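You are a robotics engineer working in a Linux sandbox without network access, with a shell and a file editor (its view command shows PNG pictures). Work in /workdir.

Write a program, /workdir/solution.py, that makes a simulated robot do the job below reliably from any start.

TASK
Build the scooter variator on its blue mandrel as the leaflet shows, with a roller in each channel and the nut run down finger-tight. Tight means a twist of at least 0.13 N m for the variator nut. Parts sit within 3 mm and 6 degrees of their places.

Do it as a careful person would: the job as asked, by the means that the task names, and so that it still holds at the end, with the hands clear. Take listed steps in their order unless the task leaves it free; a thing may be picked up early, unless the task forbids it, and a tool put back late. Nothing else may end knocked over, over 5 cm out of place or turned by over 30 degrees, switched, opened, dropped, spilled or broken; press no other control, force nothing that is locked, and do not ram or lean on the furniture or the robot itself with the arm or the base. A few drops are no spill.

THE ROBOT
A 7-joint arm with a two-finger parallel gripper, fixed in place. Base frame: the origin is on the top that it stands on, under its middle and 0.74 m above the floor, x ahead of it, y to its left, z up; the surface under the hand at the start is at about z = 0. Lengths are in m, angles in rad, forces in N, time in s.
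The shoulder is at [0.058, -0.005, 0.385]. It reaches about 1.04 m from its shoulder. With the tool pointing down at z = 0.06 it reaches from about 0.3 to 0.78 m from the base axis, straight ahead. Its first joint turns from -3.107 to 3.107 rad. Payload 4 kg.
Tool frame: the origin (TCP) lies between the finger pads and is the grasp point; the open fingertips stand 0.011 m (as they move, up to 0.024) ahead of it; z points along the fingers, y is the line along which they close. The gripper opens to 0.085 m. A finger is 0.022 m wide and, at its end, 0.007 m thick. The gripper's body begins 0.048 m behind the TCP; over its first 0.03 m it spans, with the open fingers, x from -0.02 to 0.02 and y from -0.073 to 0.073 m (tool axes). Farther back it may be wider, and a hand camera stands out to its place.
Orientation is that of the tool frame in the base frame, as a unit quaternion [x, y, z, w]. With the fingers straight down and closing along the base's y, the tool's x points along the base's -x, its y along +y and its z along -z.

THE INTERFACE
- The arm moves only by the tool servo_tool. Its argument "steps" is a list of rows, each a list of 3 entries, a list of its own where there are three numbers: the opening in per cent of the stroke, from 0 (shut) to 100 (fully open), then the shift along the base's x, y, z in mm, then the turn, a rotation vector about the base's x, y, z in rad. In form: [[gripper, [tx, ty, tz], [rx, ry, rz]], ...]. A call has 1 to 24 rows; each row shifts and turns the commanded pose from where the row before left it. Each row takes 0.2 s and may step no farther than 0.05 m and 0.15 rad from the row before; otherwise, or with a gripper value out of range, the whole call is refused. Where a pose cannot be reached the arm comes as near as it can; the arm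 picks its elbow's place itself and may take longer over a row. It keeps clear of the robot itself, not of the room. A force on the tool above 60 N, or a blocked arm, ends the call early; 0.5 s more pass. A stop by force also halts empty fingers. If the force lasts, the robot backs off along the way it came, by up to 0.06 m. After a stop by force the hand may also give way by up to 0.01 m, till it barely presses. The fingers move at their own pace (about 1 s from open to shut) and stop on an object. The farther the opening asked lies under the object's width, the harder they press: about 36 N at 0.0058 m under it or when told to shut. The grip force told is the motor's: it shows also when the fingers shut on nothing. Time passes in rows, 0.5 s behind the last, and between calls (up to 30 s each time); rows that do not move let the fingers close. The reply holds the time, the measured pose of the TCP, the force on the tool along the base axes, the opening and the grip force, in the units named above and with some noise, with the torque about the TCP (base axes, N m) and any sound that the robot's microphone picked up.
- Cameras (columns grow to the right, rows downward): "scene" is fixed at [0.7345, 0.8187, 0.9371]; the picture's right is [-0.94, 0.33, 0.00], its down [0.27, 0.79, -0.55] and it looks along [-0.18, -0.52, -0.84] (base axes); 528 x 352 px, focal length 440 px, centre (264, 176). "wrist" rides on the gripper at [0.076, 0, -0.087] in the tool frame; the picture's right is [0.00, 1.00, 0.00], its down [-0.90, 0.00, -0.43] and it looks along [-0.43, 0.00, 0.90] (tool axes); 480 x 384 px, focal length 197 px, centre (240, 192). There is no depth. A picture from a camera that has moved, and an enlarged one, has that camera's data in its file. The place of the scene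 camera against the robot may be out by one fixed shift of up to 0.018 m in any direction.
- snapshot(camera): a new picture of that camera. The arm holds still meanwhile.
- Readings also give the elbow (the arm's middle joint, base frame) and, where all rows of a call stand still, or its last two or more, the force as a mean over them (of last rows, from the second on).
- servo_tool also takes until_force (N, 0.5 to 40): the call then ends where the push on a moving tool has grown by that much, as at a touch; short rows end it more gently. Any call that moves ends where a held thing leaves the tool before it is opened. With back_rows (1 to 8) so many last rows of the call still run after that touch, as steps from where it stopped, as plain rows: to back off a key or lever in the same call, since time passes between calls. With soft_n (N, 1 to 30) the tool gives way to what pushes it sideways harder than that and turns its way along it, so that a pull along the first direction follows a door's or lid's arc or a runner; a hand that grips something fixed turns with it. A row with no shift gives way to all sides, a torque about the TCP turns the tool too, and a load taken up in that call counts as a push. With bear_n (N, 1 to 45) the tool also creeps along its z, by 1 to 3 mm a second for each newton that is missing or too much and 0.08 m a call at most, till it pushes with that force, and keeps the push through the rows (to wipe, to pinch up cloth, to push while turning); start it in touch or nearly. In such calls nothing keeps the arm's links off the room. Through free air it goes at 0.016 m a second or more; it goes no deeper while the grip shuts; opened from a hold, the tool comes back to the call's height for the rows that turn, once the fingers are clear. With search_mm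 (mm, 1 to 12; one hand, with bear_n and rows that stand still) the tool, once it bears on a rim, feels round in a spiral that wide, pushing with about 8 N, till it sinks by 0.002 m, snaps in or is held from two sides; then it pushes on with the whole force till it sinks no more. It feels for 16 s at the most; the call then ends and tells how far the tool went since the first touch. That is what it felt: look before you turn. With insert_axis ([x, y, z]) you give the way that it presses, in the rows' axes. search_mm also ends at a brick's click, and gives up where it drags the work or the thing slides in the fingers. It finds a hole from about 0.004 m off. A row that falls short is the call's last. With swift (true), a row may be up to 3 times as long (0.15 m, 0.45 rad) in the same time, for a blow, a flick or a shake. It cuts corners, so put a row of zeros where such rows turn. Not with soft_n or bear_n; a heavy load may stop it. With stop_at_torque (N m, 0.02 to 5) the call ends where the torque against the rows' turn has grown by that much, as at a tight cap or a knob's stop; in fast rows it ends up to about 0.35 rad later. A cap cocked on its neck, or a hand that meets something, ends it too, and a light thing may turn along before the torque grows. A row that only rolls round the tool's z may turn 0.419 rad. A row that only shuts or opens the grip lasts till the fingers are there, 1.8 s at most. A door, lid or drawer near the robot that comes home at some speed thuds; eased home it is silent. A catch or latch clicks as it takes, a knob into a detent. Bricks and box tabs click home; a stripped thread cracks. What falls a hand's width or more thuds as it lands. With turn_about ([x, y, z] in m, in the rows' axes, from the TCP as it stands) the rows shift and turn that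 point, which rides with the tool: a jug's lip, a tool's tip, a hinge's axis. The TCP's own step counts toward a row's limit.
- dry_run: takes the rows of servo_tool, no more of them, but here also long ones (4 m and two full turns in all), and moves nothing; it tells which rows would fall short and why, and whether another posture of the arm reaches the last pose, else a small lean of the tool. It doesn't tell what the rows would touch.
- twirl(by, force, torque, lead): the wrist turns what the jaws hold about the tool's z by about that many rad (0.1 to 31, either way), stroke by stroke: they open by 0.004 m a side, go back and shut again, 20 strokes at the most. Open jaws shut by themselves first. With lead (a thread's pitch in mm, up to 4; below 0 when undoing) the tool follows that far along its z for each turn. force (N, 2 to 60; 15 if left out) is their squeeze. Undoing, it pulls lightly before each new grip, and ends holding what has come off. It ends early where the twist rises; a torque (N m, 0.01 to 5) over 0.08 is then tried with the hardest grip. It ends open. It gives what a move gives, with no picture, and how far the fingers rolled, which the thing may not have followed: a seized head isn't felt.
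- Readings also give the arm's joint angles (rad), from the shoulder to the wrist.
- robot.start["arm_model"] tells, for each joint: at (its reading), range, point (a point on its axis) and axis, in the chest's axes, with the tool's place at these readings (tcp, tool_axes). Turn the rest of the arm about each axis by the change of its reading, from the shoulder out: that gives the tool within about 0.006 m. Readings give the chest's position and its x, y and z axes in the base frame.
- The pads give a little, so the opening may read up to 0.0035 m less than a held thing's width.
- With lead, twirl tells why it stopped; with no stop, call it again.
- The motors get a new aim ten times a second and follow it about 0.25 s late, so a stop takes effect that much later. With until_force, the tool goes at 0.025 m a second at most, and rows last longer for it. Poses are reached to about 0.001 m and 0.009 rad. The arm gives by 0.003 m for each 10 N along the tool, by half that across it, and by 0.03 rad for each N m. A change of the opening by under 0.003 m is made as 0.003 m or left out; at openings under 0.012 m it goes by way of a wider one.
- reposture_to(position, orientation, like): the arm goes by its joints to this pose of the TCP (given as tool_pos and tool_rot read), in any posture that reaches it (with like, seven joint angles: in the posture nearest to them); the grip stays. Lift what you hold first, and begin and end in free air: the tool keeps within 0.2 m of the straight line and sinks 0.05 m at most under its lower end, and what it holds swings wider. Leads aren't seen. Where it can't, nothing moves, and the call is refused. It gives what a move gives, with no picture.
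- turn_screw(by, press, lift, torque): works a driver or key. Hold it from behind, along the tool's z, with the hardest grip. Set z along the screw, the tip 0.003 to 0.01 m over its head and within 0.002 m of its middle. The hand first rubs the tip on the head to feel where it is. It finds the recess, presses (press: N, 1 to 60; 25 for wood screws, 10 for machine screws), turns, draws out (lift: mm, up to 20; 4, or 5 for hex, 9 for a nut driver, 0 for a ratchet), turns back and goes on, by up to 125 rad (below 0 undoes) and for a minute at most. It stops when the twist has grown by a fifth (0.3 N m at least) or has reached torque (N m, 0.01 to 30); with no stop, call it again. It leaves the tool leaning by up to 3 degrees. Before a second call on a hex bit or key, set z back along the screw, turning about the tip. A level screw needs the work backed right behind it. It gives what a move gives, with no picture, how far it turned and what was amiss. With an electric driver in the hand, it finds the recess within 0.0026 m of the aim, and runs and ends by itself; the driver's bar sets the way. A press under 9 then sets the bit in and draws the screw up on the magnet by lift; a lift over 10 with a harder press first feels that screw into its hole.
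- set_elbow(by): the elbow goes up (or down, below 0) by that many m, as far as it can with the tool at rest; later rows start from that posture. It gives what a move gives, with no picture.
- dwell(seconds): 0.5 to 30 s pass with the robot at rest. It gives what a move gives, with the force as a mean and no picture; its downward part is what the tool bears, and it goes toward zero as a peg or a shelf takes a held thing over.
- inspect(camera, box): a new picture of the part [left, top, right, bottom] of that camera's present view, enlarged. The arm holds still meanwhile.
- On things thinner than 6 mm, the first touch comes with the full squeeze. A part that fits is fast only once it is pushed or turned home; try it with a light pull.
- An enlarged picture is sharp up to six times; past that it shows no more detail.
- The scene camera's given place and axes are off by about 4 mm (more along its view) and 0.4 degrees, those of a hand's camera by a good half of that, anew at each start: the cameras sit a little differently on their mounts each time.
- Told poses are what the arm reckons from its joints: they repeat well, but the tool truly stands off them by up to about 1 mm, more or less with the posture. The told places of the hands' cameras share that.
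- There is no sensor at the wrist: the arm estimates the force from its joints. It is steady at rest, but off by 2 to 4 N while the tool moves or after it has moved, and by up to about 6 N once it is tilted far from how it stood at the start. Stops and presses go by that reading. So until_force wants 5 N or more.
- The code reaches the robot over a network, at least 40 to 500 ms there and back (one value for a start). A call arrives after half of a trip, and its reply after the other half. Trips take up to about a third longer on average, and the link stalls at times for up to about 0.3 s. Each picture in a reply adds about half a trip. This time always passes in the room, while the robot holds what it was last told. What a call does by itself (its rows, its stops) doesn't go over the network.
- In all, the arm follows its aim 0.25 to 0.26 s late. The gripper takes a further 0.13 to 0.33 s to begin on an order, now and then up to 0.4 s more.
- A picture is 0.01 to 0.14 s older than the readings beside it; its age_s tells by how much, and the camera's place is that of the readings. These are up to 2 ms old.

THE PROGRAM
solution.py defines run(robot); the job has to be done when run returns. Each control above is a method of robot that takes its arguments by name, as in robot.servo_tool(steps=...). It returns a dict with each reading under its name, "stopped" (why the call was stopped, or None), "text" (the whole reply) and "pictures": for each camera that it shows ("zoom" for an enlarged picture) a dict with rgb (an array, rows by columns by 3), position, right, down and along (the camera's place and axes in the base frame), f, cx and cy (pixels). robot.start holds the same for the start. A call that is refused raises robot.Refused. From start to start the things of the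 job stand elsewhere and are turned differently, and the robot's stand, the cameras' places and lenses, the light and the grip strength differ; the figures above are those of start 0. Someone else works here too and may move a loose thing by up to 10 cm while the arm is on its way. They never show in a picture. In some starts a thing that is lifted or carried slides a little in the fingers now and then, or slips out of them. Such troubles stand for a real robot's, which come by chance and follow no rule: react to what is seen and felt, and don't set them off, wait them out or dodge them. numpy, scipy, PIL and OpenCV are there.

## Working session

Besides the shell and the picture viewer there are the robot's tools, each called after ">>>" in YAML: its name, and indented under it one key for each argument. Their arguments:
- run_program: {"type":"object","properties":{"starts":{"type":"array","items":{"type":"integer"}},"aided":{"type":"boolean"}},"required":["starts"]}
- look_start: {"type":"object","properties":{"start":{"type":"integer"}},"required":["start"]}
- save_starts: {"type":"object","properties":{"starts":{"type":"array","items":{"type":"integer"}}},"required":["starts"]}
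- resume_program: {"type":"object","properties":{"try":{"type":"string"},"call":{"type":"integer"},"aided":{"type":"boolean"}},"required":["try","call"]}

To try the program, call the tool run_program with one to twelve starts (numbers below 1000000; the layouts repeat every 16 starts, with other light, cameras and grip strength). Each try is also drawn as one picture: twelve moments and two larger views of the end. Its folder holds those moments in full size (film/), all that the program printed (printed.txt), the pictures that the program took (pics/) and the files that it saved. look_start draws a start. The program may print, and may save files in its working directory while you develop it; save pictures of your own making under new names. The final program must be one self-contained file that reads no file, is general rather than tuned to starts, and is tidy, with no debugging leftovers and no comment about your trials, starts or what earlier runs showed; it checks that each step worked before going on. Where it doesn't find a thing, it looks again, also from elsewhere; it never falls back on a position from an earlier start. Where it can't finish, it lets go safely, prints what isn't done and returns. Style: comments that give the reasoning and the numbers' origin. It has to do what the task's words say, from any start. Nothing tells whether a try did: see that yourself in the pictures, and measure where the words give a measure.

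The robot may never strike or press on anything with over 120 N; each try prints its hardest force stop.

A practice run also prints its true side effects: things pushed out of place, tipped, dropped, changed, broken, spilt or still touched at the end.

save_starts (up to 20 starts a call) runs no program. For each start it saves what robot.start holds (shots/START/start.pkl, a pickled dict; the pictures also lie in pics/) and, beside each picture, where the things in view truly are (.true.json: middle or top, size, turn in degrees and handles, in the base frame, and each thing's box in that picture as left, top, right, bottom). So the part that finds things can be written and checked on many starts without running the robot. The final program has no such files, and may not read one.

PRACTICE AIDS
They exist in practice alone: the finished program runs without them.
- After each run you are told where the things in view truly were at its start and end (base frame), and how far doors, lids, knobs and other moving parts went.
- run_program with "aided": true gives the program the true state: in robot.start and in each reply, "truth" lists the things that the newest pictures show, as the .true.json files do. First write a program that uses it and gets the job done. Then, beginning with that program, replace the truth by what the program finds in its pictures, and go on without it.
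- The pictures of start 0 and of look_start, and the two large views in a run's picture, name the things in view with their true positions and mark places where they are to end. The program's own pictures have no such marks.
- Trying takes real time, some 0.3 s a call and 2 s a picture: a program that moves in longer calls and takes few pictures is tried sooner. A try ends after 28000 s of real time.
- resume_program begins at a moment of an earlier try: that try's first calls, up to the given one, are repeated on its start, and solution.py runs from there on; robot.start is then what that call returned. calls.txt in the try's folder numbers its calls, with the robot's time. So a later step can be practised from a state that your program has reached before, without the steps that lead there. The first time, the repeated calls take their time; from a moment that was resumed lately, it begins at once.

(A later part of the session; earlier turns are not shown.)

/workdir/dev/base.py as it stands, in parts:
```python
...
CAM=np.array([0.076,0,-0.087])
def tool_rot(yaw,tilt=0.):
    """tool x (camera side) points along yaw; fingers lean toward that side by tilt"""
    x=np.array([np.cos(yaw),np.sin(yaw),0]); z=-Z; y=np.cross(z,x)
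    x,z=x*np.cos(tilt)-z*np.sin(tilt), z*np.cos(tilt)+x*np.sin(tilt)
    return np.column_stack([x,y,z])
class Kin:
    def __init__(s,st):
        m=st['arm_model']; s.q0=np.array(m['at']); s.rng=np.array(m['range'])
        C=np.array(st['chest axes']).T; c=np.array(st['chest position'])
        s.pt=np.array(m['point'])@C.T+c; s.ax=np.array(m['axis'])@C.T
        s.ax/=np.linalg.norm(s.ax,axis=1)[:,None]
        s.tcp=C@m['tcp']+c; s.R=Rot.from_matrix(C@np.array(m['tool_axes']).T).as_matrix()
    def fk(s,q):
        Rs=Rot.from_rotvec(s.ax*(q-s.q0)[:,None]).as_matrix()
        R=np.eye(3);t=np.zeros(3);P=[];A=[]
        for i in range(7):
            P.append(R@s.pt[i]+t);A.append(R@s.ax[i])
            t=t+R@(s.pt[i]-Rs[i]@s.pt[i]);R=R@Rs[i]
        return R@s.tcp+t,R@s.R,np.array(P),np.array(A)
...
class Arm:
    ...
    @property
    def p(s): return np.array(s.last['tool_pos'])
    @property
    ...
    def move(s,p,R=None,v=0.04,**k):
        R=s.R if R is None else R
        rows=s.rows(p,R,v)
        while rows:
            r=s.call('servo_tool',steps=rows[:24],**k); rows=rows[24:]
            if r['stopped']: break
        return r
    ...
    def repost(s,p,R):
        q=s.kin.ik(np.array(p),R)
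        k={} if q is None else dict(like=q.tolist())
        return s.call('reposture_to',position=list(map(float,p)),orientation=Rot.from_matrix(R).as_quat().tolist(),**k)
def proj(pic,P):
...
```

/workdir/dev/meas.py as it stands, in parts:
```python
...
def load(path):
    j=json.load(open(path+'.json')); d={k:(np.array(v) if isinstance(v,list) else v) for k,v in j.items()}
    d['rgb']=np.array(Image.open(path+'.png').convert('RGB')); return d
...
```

View /workdir/pics/a.png

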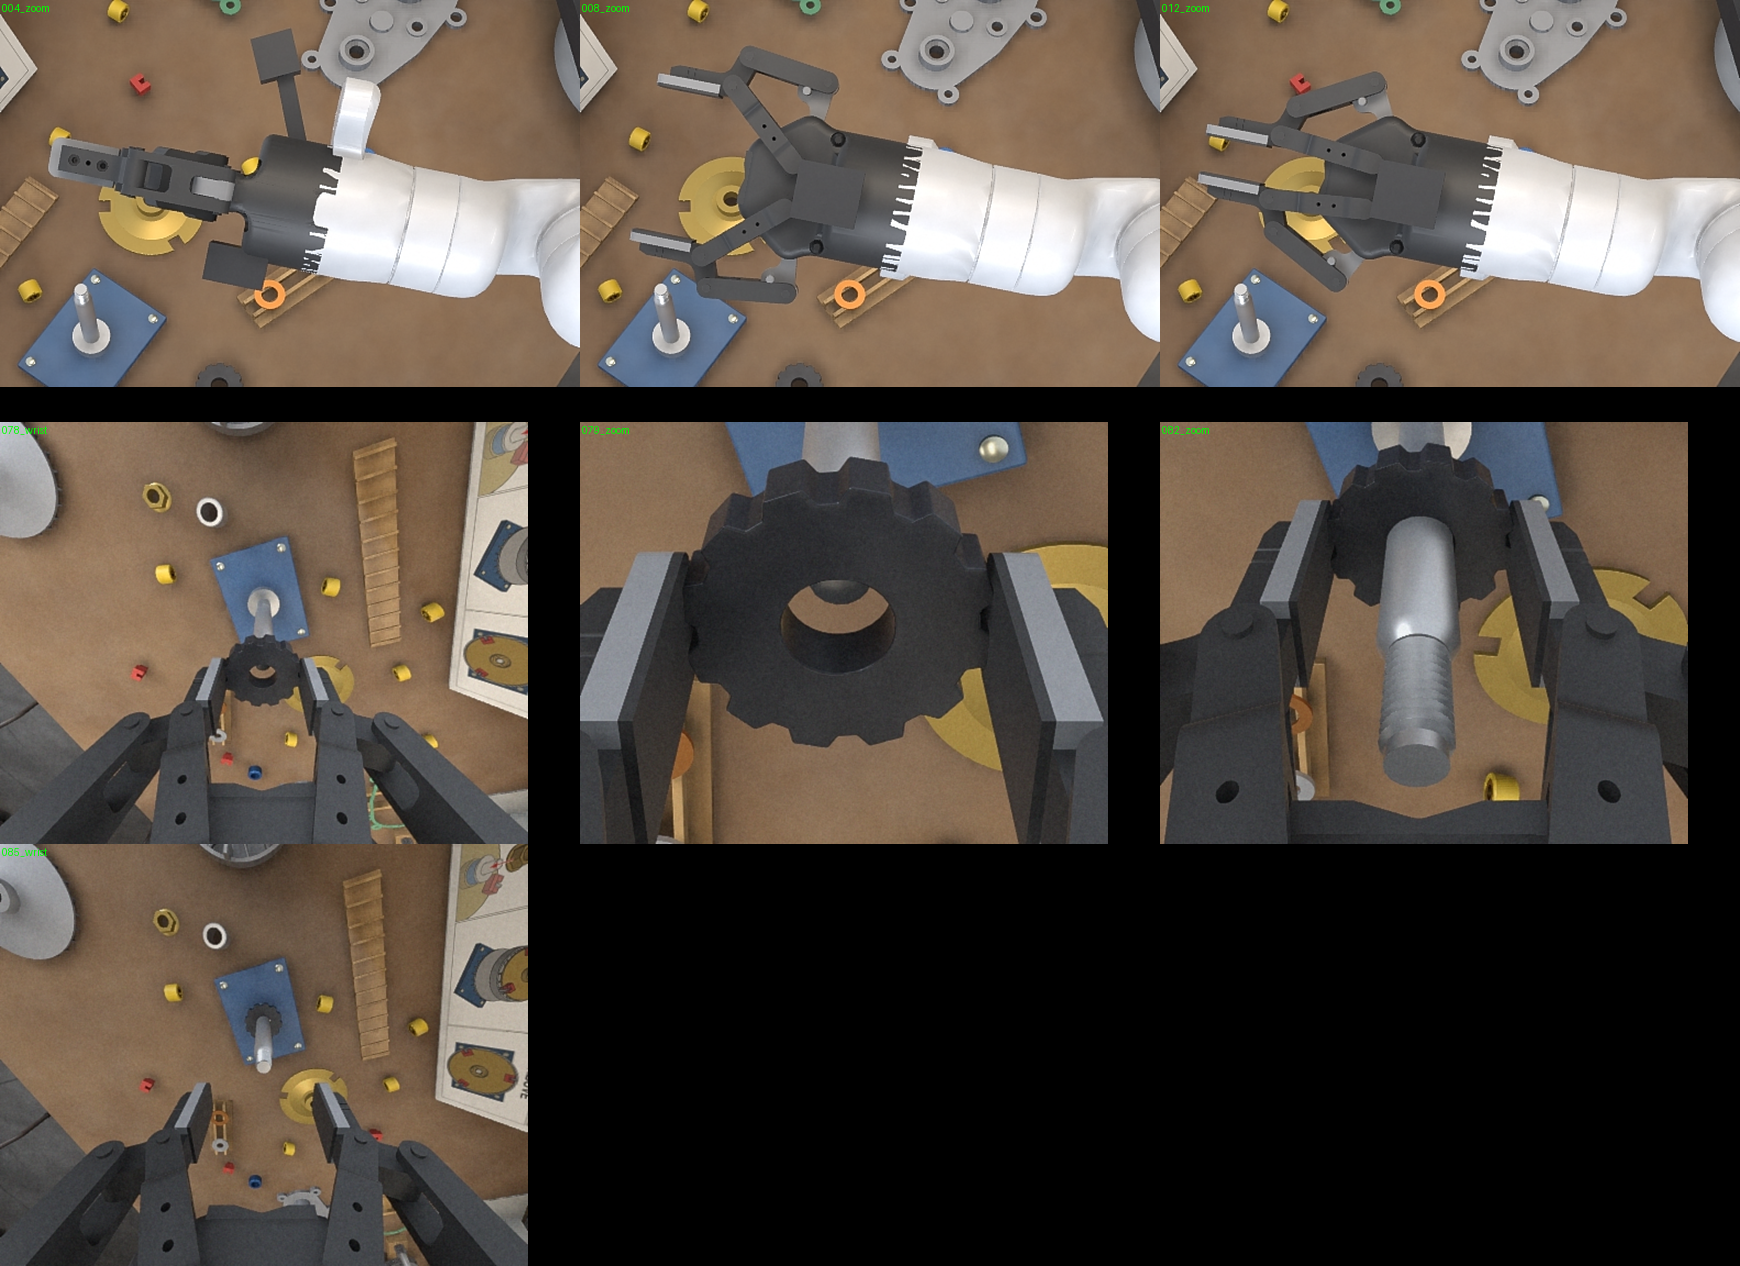

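```bash
cd /workdir
mkdir -p src; cat > src/10_head.py <<'E'
"""Builds the scooter variator on its mandrel, in the order of the leaflet.

The hand camera maps the bench and is calibrated on the mandrel. Each part is then found by
fitting its edges in close-ups, gripped, measured again in the fingers, lowered under a force
guard and checked in its place. A part that was moved, slid or fell is looked for and taken again.

Lengths are in m and angles in rad; part drawings are in mm. A part's frame has its origin in
the middle of its underside. The sizes were measured in enlarged pictures from several sides.
"""
import itertools

import cv2
import numpy as np
from scipy import ndimage
from scipy.optimize import least_squares
from scipy.spatial.transform import Rotation

MM = 1e-3
DEG = np.pi / 180
UP = np.array([0.0, 0.0, 1.0])


class Setback(Exception):
    """A step did not work out; the part is looked for and the step is tried again."""


class GiveUp(Exception):
    """The job can't be finished."""


# ---------------------------------------------------------------------------------------------
# Geometry
# ---------------------------------------------------------------------------------------------

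def wrap(angle, period=2 * np.pi):
    return (angle + period / 2) % period - period / 2


def heading(angle):
    return np.array([np.cos(angle), np.sin(angle), 0.0])


def bearing(vector):
    return float(np.arctan2(vector[1], vector[0]))


def unit(vectors):
    return vectors / np.maximum(np.linalg.norm(vectors, axis=-1, keepdims=True), 1e-12)


def turn(rotvec):
    return Rotation.from_rotvec(rotvec).as_matrix()


def flat_distance(a, b):
    return float(np.hypot(a[0] - b[0], a[1] - b[1]))


class Pose:
    """A rigid placement: position p and rotation R."""

    def __init__(self, p, R=np.eye(3)):
        self.p, self.R = np.array(p, float), np.array(R, float)

    def __matmul__(self, other):
        return Pose(self.p + self.R @ other.p, self.R @ other.R)

    def inverse(self):
        return Pose(-self.R.T @ self.p, self.R.T)

    def apply(self, points):
        return np.asarray(points) @ self.R.T + self.p

    def local(self, points):
        return (np.asarray(points) - self.p) @ self.R

    def shifted(self, shift):
        return Pose(self.p + shift, self.R)

    def turned(self, rotvec, about):
        R = turn(rotvec)
        return Pose(about + R @ (self.p - about), R @ self.R)

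    @property
    def yaw(self):
        return bearing(self.R[:, 0])

    @property
    def lean(self):
        """The angle between the frame's z and the vertical."""
        return float(np.arccos(np.clip(self.R[2, 2], -1, 1)))


def upright(p, yaw=0.0):
    return Pose(p, turn(yaw * UP))


def tool_axes(yaw, tilt=0.0):
    """Fingers down and closing level, the camera's side toward yaw. Tilt swings the fingertips
    toward that side, which brings the camera over them."""
    side = heading(yaw)
    return np.column_stack([side * np.cos(tilt) + UP * np.sin(tilt), np.cross(side, UP),
                            side * np.sin(tilt) - UP * np.cos(tilt)])


def tool_angles(R):
    """The yaw and tilt that tool_axes takes."""
    side = np.cross(UP, R[:, 1])
    return bearing(side), float(np.arctan2(R[:, 2] @ side, -R[2, 2]))

E
cat > src/20_arm.py <<'E'

# ---------------------------------------------------------------------------------------------
# The hand and the arm
# ---------------------------------------------------------------------------------------------

STROKE = 0.085
CAMERA_AT = np.array([0.076, 0.0, -0.087])   # tool frame, from the data sheet
CAMERA_DIP = np.arctan2(0.43, 0.90)          # at this tilt the camera looks straight down
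PAD_HALF_WIDTH = 0.011
PALM_Z = -0.048


def tip_z(width):
    """How far the fingertips stand ahead of the TCP; felt by touching the bench."""
    return float(np.interp(width, [0, 0.025, 0.04, 0.051, 0.07, STROKE],
                           [0.0243, 0.0243, 0.0229, 0.021, 0.0165, 0.0112]))


def hand_boxes(width):
    """The hand as boxes (low corner, high corner) in the tool frame, from side views of it."""
    w, t = width / 2 / MM, tip_z(width) / MM
    elbow = np.interp(width, [0, STROKE], [60, 74])
    finger = [((-11, w, t - 38), (11, w + 7, t)),                  # pad
              ((-11, w + 5, t - 42), (11, w + 14, t - 9)),         # its holder
              ((-19.5, max(w - 3, 5), t - 58), (19.5, w + 24, t - 42)),
              ((-19.5, 9, -50), (19.5, (w + 24 + elbow) / 2, t - 58))]
    boxes = finger + [((lo[0], -hi[1], lo[2]), (hi[0], -lo[1], hi[2])) for lo, hi in finger]
    boxes += [((-20, -elbow, -100), (20, elbow, PALM_Z / MM)),     # palm and linkage
              ((-39, -42, -145), (39, 42, -78)),                   # motor housing
              ((-54, -20, -129), (-30, 20, -88)),                  # box opposite the camera
              ((38, -20, -126), (104, 20, -90)),                   # camera and bracket
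              ((0, -48, -182), (89, 48, -148)),                    # the wrist's own sensor head
              ((-46, -46, -330), (46, 46, -140))]                  # wrist
    return np.array(boxes, float) * MM


def hand_points(width):
    """Points on the hand's skin for clearance checks, closest together on the fingers."""
    points = []
    for lo, hi in hand_boxes(width):
        spacing = 0.004 if hi[2] > -0.005 else 0.009 if hi[2] > -0.06 else 0.015
        axes = [np.linspace(a, b, int(np.ceil((b - a) / spacing)) + 1) for a, b in zip(lo, hi)]
        grid = np.stack(np.meshgrid(*axes), -1).reshape(-1, 3)
        points.append(grid[(np.isclose(grid, lo) | np.isclose(grid, hi)).any(1)])
    return np.vstack(points)


class Arm:
    """Moves the tool and keeps the newest readings."""

    def __init__(self, robot):
        self.robot, self.reading = robot, robot.start
        self.opening = 100.0
        model = robot.start["arm_model"]
        joints = np.array(model["point"]) + robot.start["chest position"]
        self.shoulder = np.array([*joints[0, :2], joints[1, 2]])
        self.upper_arm = np.linalg.norm(joints[3] - joints[1])
        self.forearm = np.linalg.norm(joints[5] - joints[3])
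        self.hand_length = np.linalg.norm(np.subtract(model["tcp"], model["point"][5]))
        self.limits = np.array(model["range"])

    def call(self, control, **arguments):
        reply = getattr(self.robot, control)(**arguments)
        if "tool_pos" in reply:
            self.reading = reply
        return reply

    @property
    def tool(self):
        return Pose(self.reading["tool_pos"],
                    Rotation.from_quat(self.reading["tool_rot"]).as_matrix())

    @property
    def width(self):
        return self.reading["width"]

    def polar(self, point):
        """Distance and bearing from the first joint's axis."""
        return flat_distance(point, self.shoulder), bearing(np.asarray(point) - self.shoulder)

    def at_polar(self, radius, azimuth, z):
        return np.array([*(self.shoulder + radius * heading(azimuth))[:2], z])

    def posture(self, tool):
        """Joint angles with the elbow up, or None where the pose is too near a joint's end."""
        wrist = tool.p - self.hand_length * tool.R[:, 2]
        radius, azimuth = self.polar(wrist)
        height, a, b = wrist[2] - self.shoulder[2], self.upper_arm, self.forearm
        cosine = (radius ** 2 + height ** 2 - a * a - b * b) / (2 * a * b)
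        # The elbow keeps 0.3 rad from straight and 0.1 rad from its stop.
        if not np.cos(self.limits[3, 1] - 0.1) < cosine < np.cos(0.3):
            return None
        elbow = np.arccos(cosine)
        lift = np.arctan2(radius, height) - np.arctan2(b * np.sin(elbow), a + b * cosine)
        forearm = turn(azimuth * UP) @ turn([0, lift + elbow, 0])
        R = forearm.T @ tool.R
        roll = wrap(np.arctan2(R[1, 2], R[0, 2]), np.pi)
        R = turn(-roll * UP) @ R
        bend = np.arctan2(R[0, 2], R[2, 2])
        R = turn([0, -bend, 0]) @ R
        spin = wrap(np.pi - bearing(R[:, 0]))
        joints = np.array([azimuth, lift, 0.0, elbow, -roll, bend, spin])
        return joints if (np.abs(joints) < self.limits[:, 1] - 0.1).all() else None

    def follow(self, poses, **options):
        """Runs through the poses, one row each. Returns why it stopped early, or None."""
        rows, last = [], self.tool
        for pose in poses:
            rows.append([self.opening, ((pose.p - last.p) / MM).tolist(),
                         Rotation.from_matrix(pose.R @ last.R.T).as_rotvec().tolist()])
            last = pose
        for first in range(0, len(rows), 24):
            stopped = self.call("servo_tool", steps=rows[first:first + 24], **options)["stopped"]
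            if stopped:
                return stopped
        return None

    @staticmethod
    def line(start, goal, step=0.03):
        rotvec = Rotation.from_matrix(goal.R @ start.R.T).as_rotvec()
        count = int(max(np.linalg.norm(goal.p - start.p) / step, np.linalg.norm(rotvec) / 0.12)) + 1
        return [Pose(start.p + (goal.p - start.p) * k / count, turn(rotvec * k / count) @ start.R)
                for k in range(1, count + 1)]

    def arc(self, start, goal, step=0.04):
        """Poses on a sweep round the first joint. Yaw is blended against the arm's own bearing,
        so the last joint never has to pass its stop."""
        def coordinates(pose):
            radius, azimuth = self.polar(pose.p)
            yaw, tilt = tool_angles(pose.R)
            return np.array([radius, azimuth, pose.p[2], wrap(yaw - azimuth), tilt])

        first = coordinates(start)
        change = coordinates(goal) - first
        length = np.linalg.norm(change[:3] * [1, first[0] + max(change[0], 0), 1])
        angle = np.hypot(change[1] + change[3], change[4])
        count = int(max(length / step, angle / 0.13)) + 1
        path = [first + change * k / count for k in range(1, count + 1)]
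        return [Pose(self.at_polar(r, az, z), tool_axes(az + yaw, tilt))
                for r, az, z, yaw, tilt in path]

    def move(self, goal, step=0.03, **options):
        return self.follow(self.line(self.tool, goal, step), **options)

    def set_width(self, width):
        self.opening = float(np.clip(100 * width / STROKE, 0, 100))
        self.call("servo_tool", steps=[[self.opening, [0, 0, 0], [0, 0, 0]]])

    def reposture(self, tool):
        self.call("reposture_to", position=tool.p.tolist(), like=self.posture(tool).tolist(),
                  orientation=Rotation.from_matrix(tool.R).as_quat().tolist())

E
cat > dev/e5.py <<'E'
def run(robot):
    a=Arm(robot)
    az0=a.polar(a.tool.p)[1]
    T={t['name']:t for t in robot.start['truth']}
    def cam_pose(r,az,z,tilt):
        R=tool_axes(az,tilt); return Pose(a.at_polar(r,az,z)-R@CAMERA_AT,R)
    a.reposture(cam_pose(0.45,az0,0.52,20*DEG))
    pic=a.call('snapshot',camera='wrist')['pictures']['wrist']
    im=pic['rgb'].astype(float); m=(im[...,2]>1.25*im[...,0]+8)
    m[225:]=0
    lab,n=ndimage.label(ndimage.binary_closing(m,iterations=2)); best=None
    ref=np.mean([T[k]['centre'] for k in ('ramp plate','sliding face')],0)
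    for k in range(1,n+1):
        v,u=np.nonzero(lab==k)
        if len(u)<300: continue
        r=pic['along']+pic['right']*(u.mean()-pic['cx'])/pic['f']+pic['down']*(v.mean()-pic['cy'])/pic['f']
        P=pic['position']+r*(0.008-pic['position'][2])/r[2]
        if best is None or flat_distance(P,ref)<flat_distance(best,ref): best=P
    print('mandrel',best,a.polar(best))
    azm=a.polar(best)[1]
    for r,tilt,D in ((0.33,5,(-51,-17,17,51)),(0.48,20,(44,22,0,-22,-44)),(0.58,30,(-27,-9,9,27))):
        for d in D:
            g=cam_pose(r,azm+d*DEG,0.52,tilt*DEG)
            s=a.follow(a.arc(a.tool,g))
            if s or np.linalg.norm(a.tool.p-g.p)>0.003: print('short',s,a.tool.p-g.p)
            a.call('inspect',camera='wrist',box=[105,0,375,216])
    for yaw,tilt in ((0,25),(70,25),(140,0),(70,0),(0,0),(-70,0),(-140,0),(-70,25),(0,-15)):
        R=tool_axes(azm+yaw*DEG,tilt*DEG); al=R@[-np.sin(CAMERA_DIP),0,np.cos(CAMERA_DIP)]
        g=Pose(np.array([*best[:2],0.075])-0.27*al-R@CAMERA_AT,R)
        q=a.posture(g)
        if q is None: print('no posture',yaw,tilt); continue
        s=a.follow(a.arc(a.tool,g))
        print(yaw,tilt,s,np.round(a.tool.p-g.p,4),np.round(q,2),a.reading['joint angles'])
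        a.call('inspect',camera='wrist',box=[155,130,325,266])
E
cat src/10_head.py src/20_arm.py dev/e5.py > solution.py; python3 - <<'E'
import pickle,sys
sys.path.insert(0,'dev')
from solution import *
import base
class R: start=pickle.load(open('shots/1/start.pkl','rb'))
a=Arm(R); k=base.Kin(R.start); print(a.upper_arm,a.forearm,a.hand_length,a.shoulder,len(hand_points(0.03)))
for p,y,t in (((0.6,0.2,0.1),0.3,0),((0.6,0.2,0.1),1.5,0.4),((0.6,0.2,0.1),-1.5,0.4),((0.8,0.2,0.03),0.4,0.7),((0.25,0.05,0.03),0.2,-0.4),((0.6,0.2,0.1),2.9,0.2)):
    g=Pose(p,tool_axes(y,t)); q=a.posture(g)
    if q is None: print(None); continue
    P,Q,_,_=k.fk(q); print(np.round(q,2),np.round(P-p,3),np.round(Rotation.from_matrix(Q@g.R.T).as_rotvec(),3),np.round(tool_angles(g.R),2))
E
```

```text
0.42080326757286474 0.31448608872253797 0.3095002584813137 [ 6.000e-02 -2.000e-04  3.848e-01] 2422
[ 0.36  0.97  0.    1.36 -0.    0.82 -0.06] [-0.     0.001  0.   ] [-0.  0. -0.] [0.3 0. ]
[ 0.15  0.95  0.    1.52 -0.64  0.69  1.86] [-0.     0.001  0.   ] [ 0.  0. -0.] [1.5 0.4]
[ 0.54  1.09  0.    1.15  0.39  1.13 -2.25] [-0.001  0.001  0.   ] [-0.  0. -0.] [-1.5  0.4]
[ 0.22  1.22  0.    1.33  0.85 -0.16 -0.7 ] [-0.     0.001  0.   ] [-0.  0. -0.] [0.4 0.7]
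[ 0.24  0.95  0.    2.27 -0.05  0.32  0.01] [-0.     0.001  0.   ] [-0.  0. -0.] [ 0.2 -0.4]
[ 0.3   1.08  0.    1.11 -0.11  1.13  2.66] [-0.001  0.001  0.   ] [-0.  0. -0.] [2.9 0.2]
```

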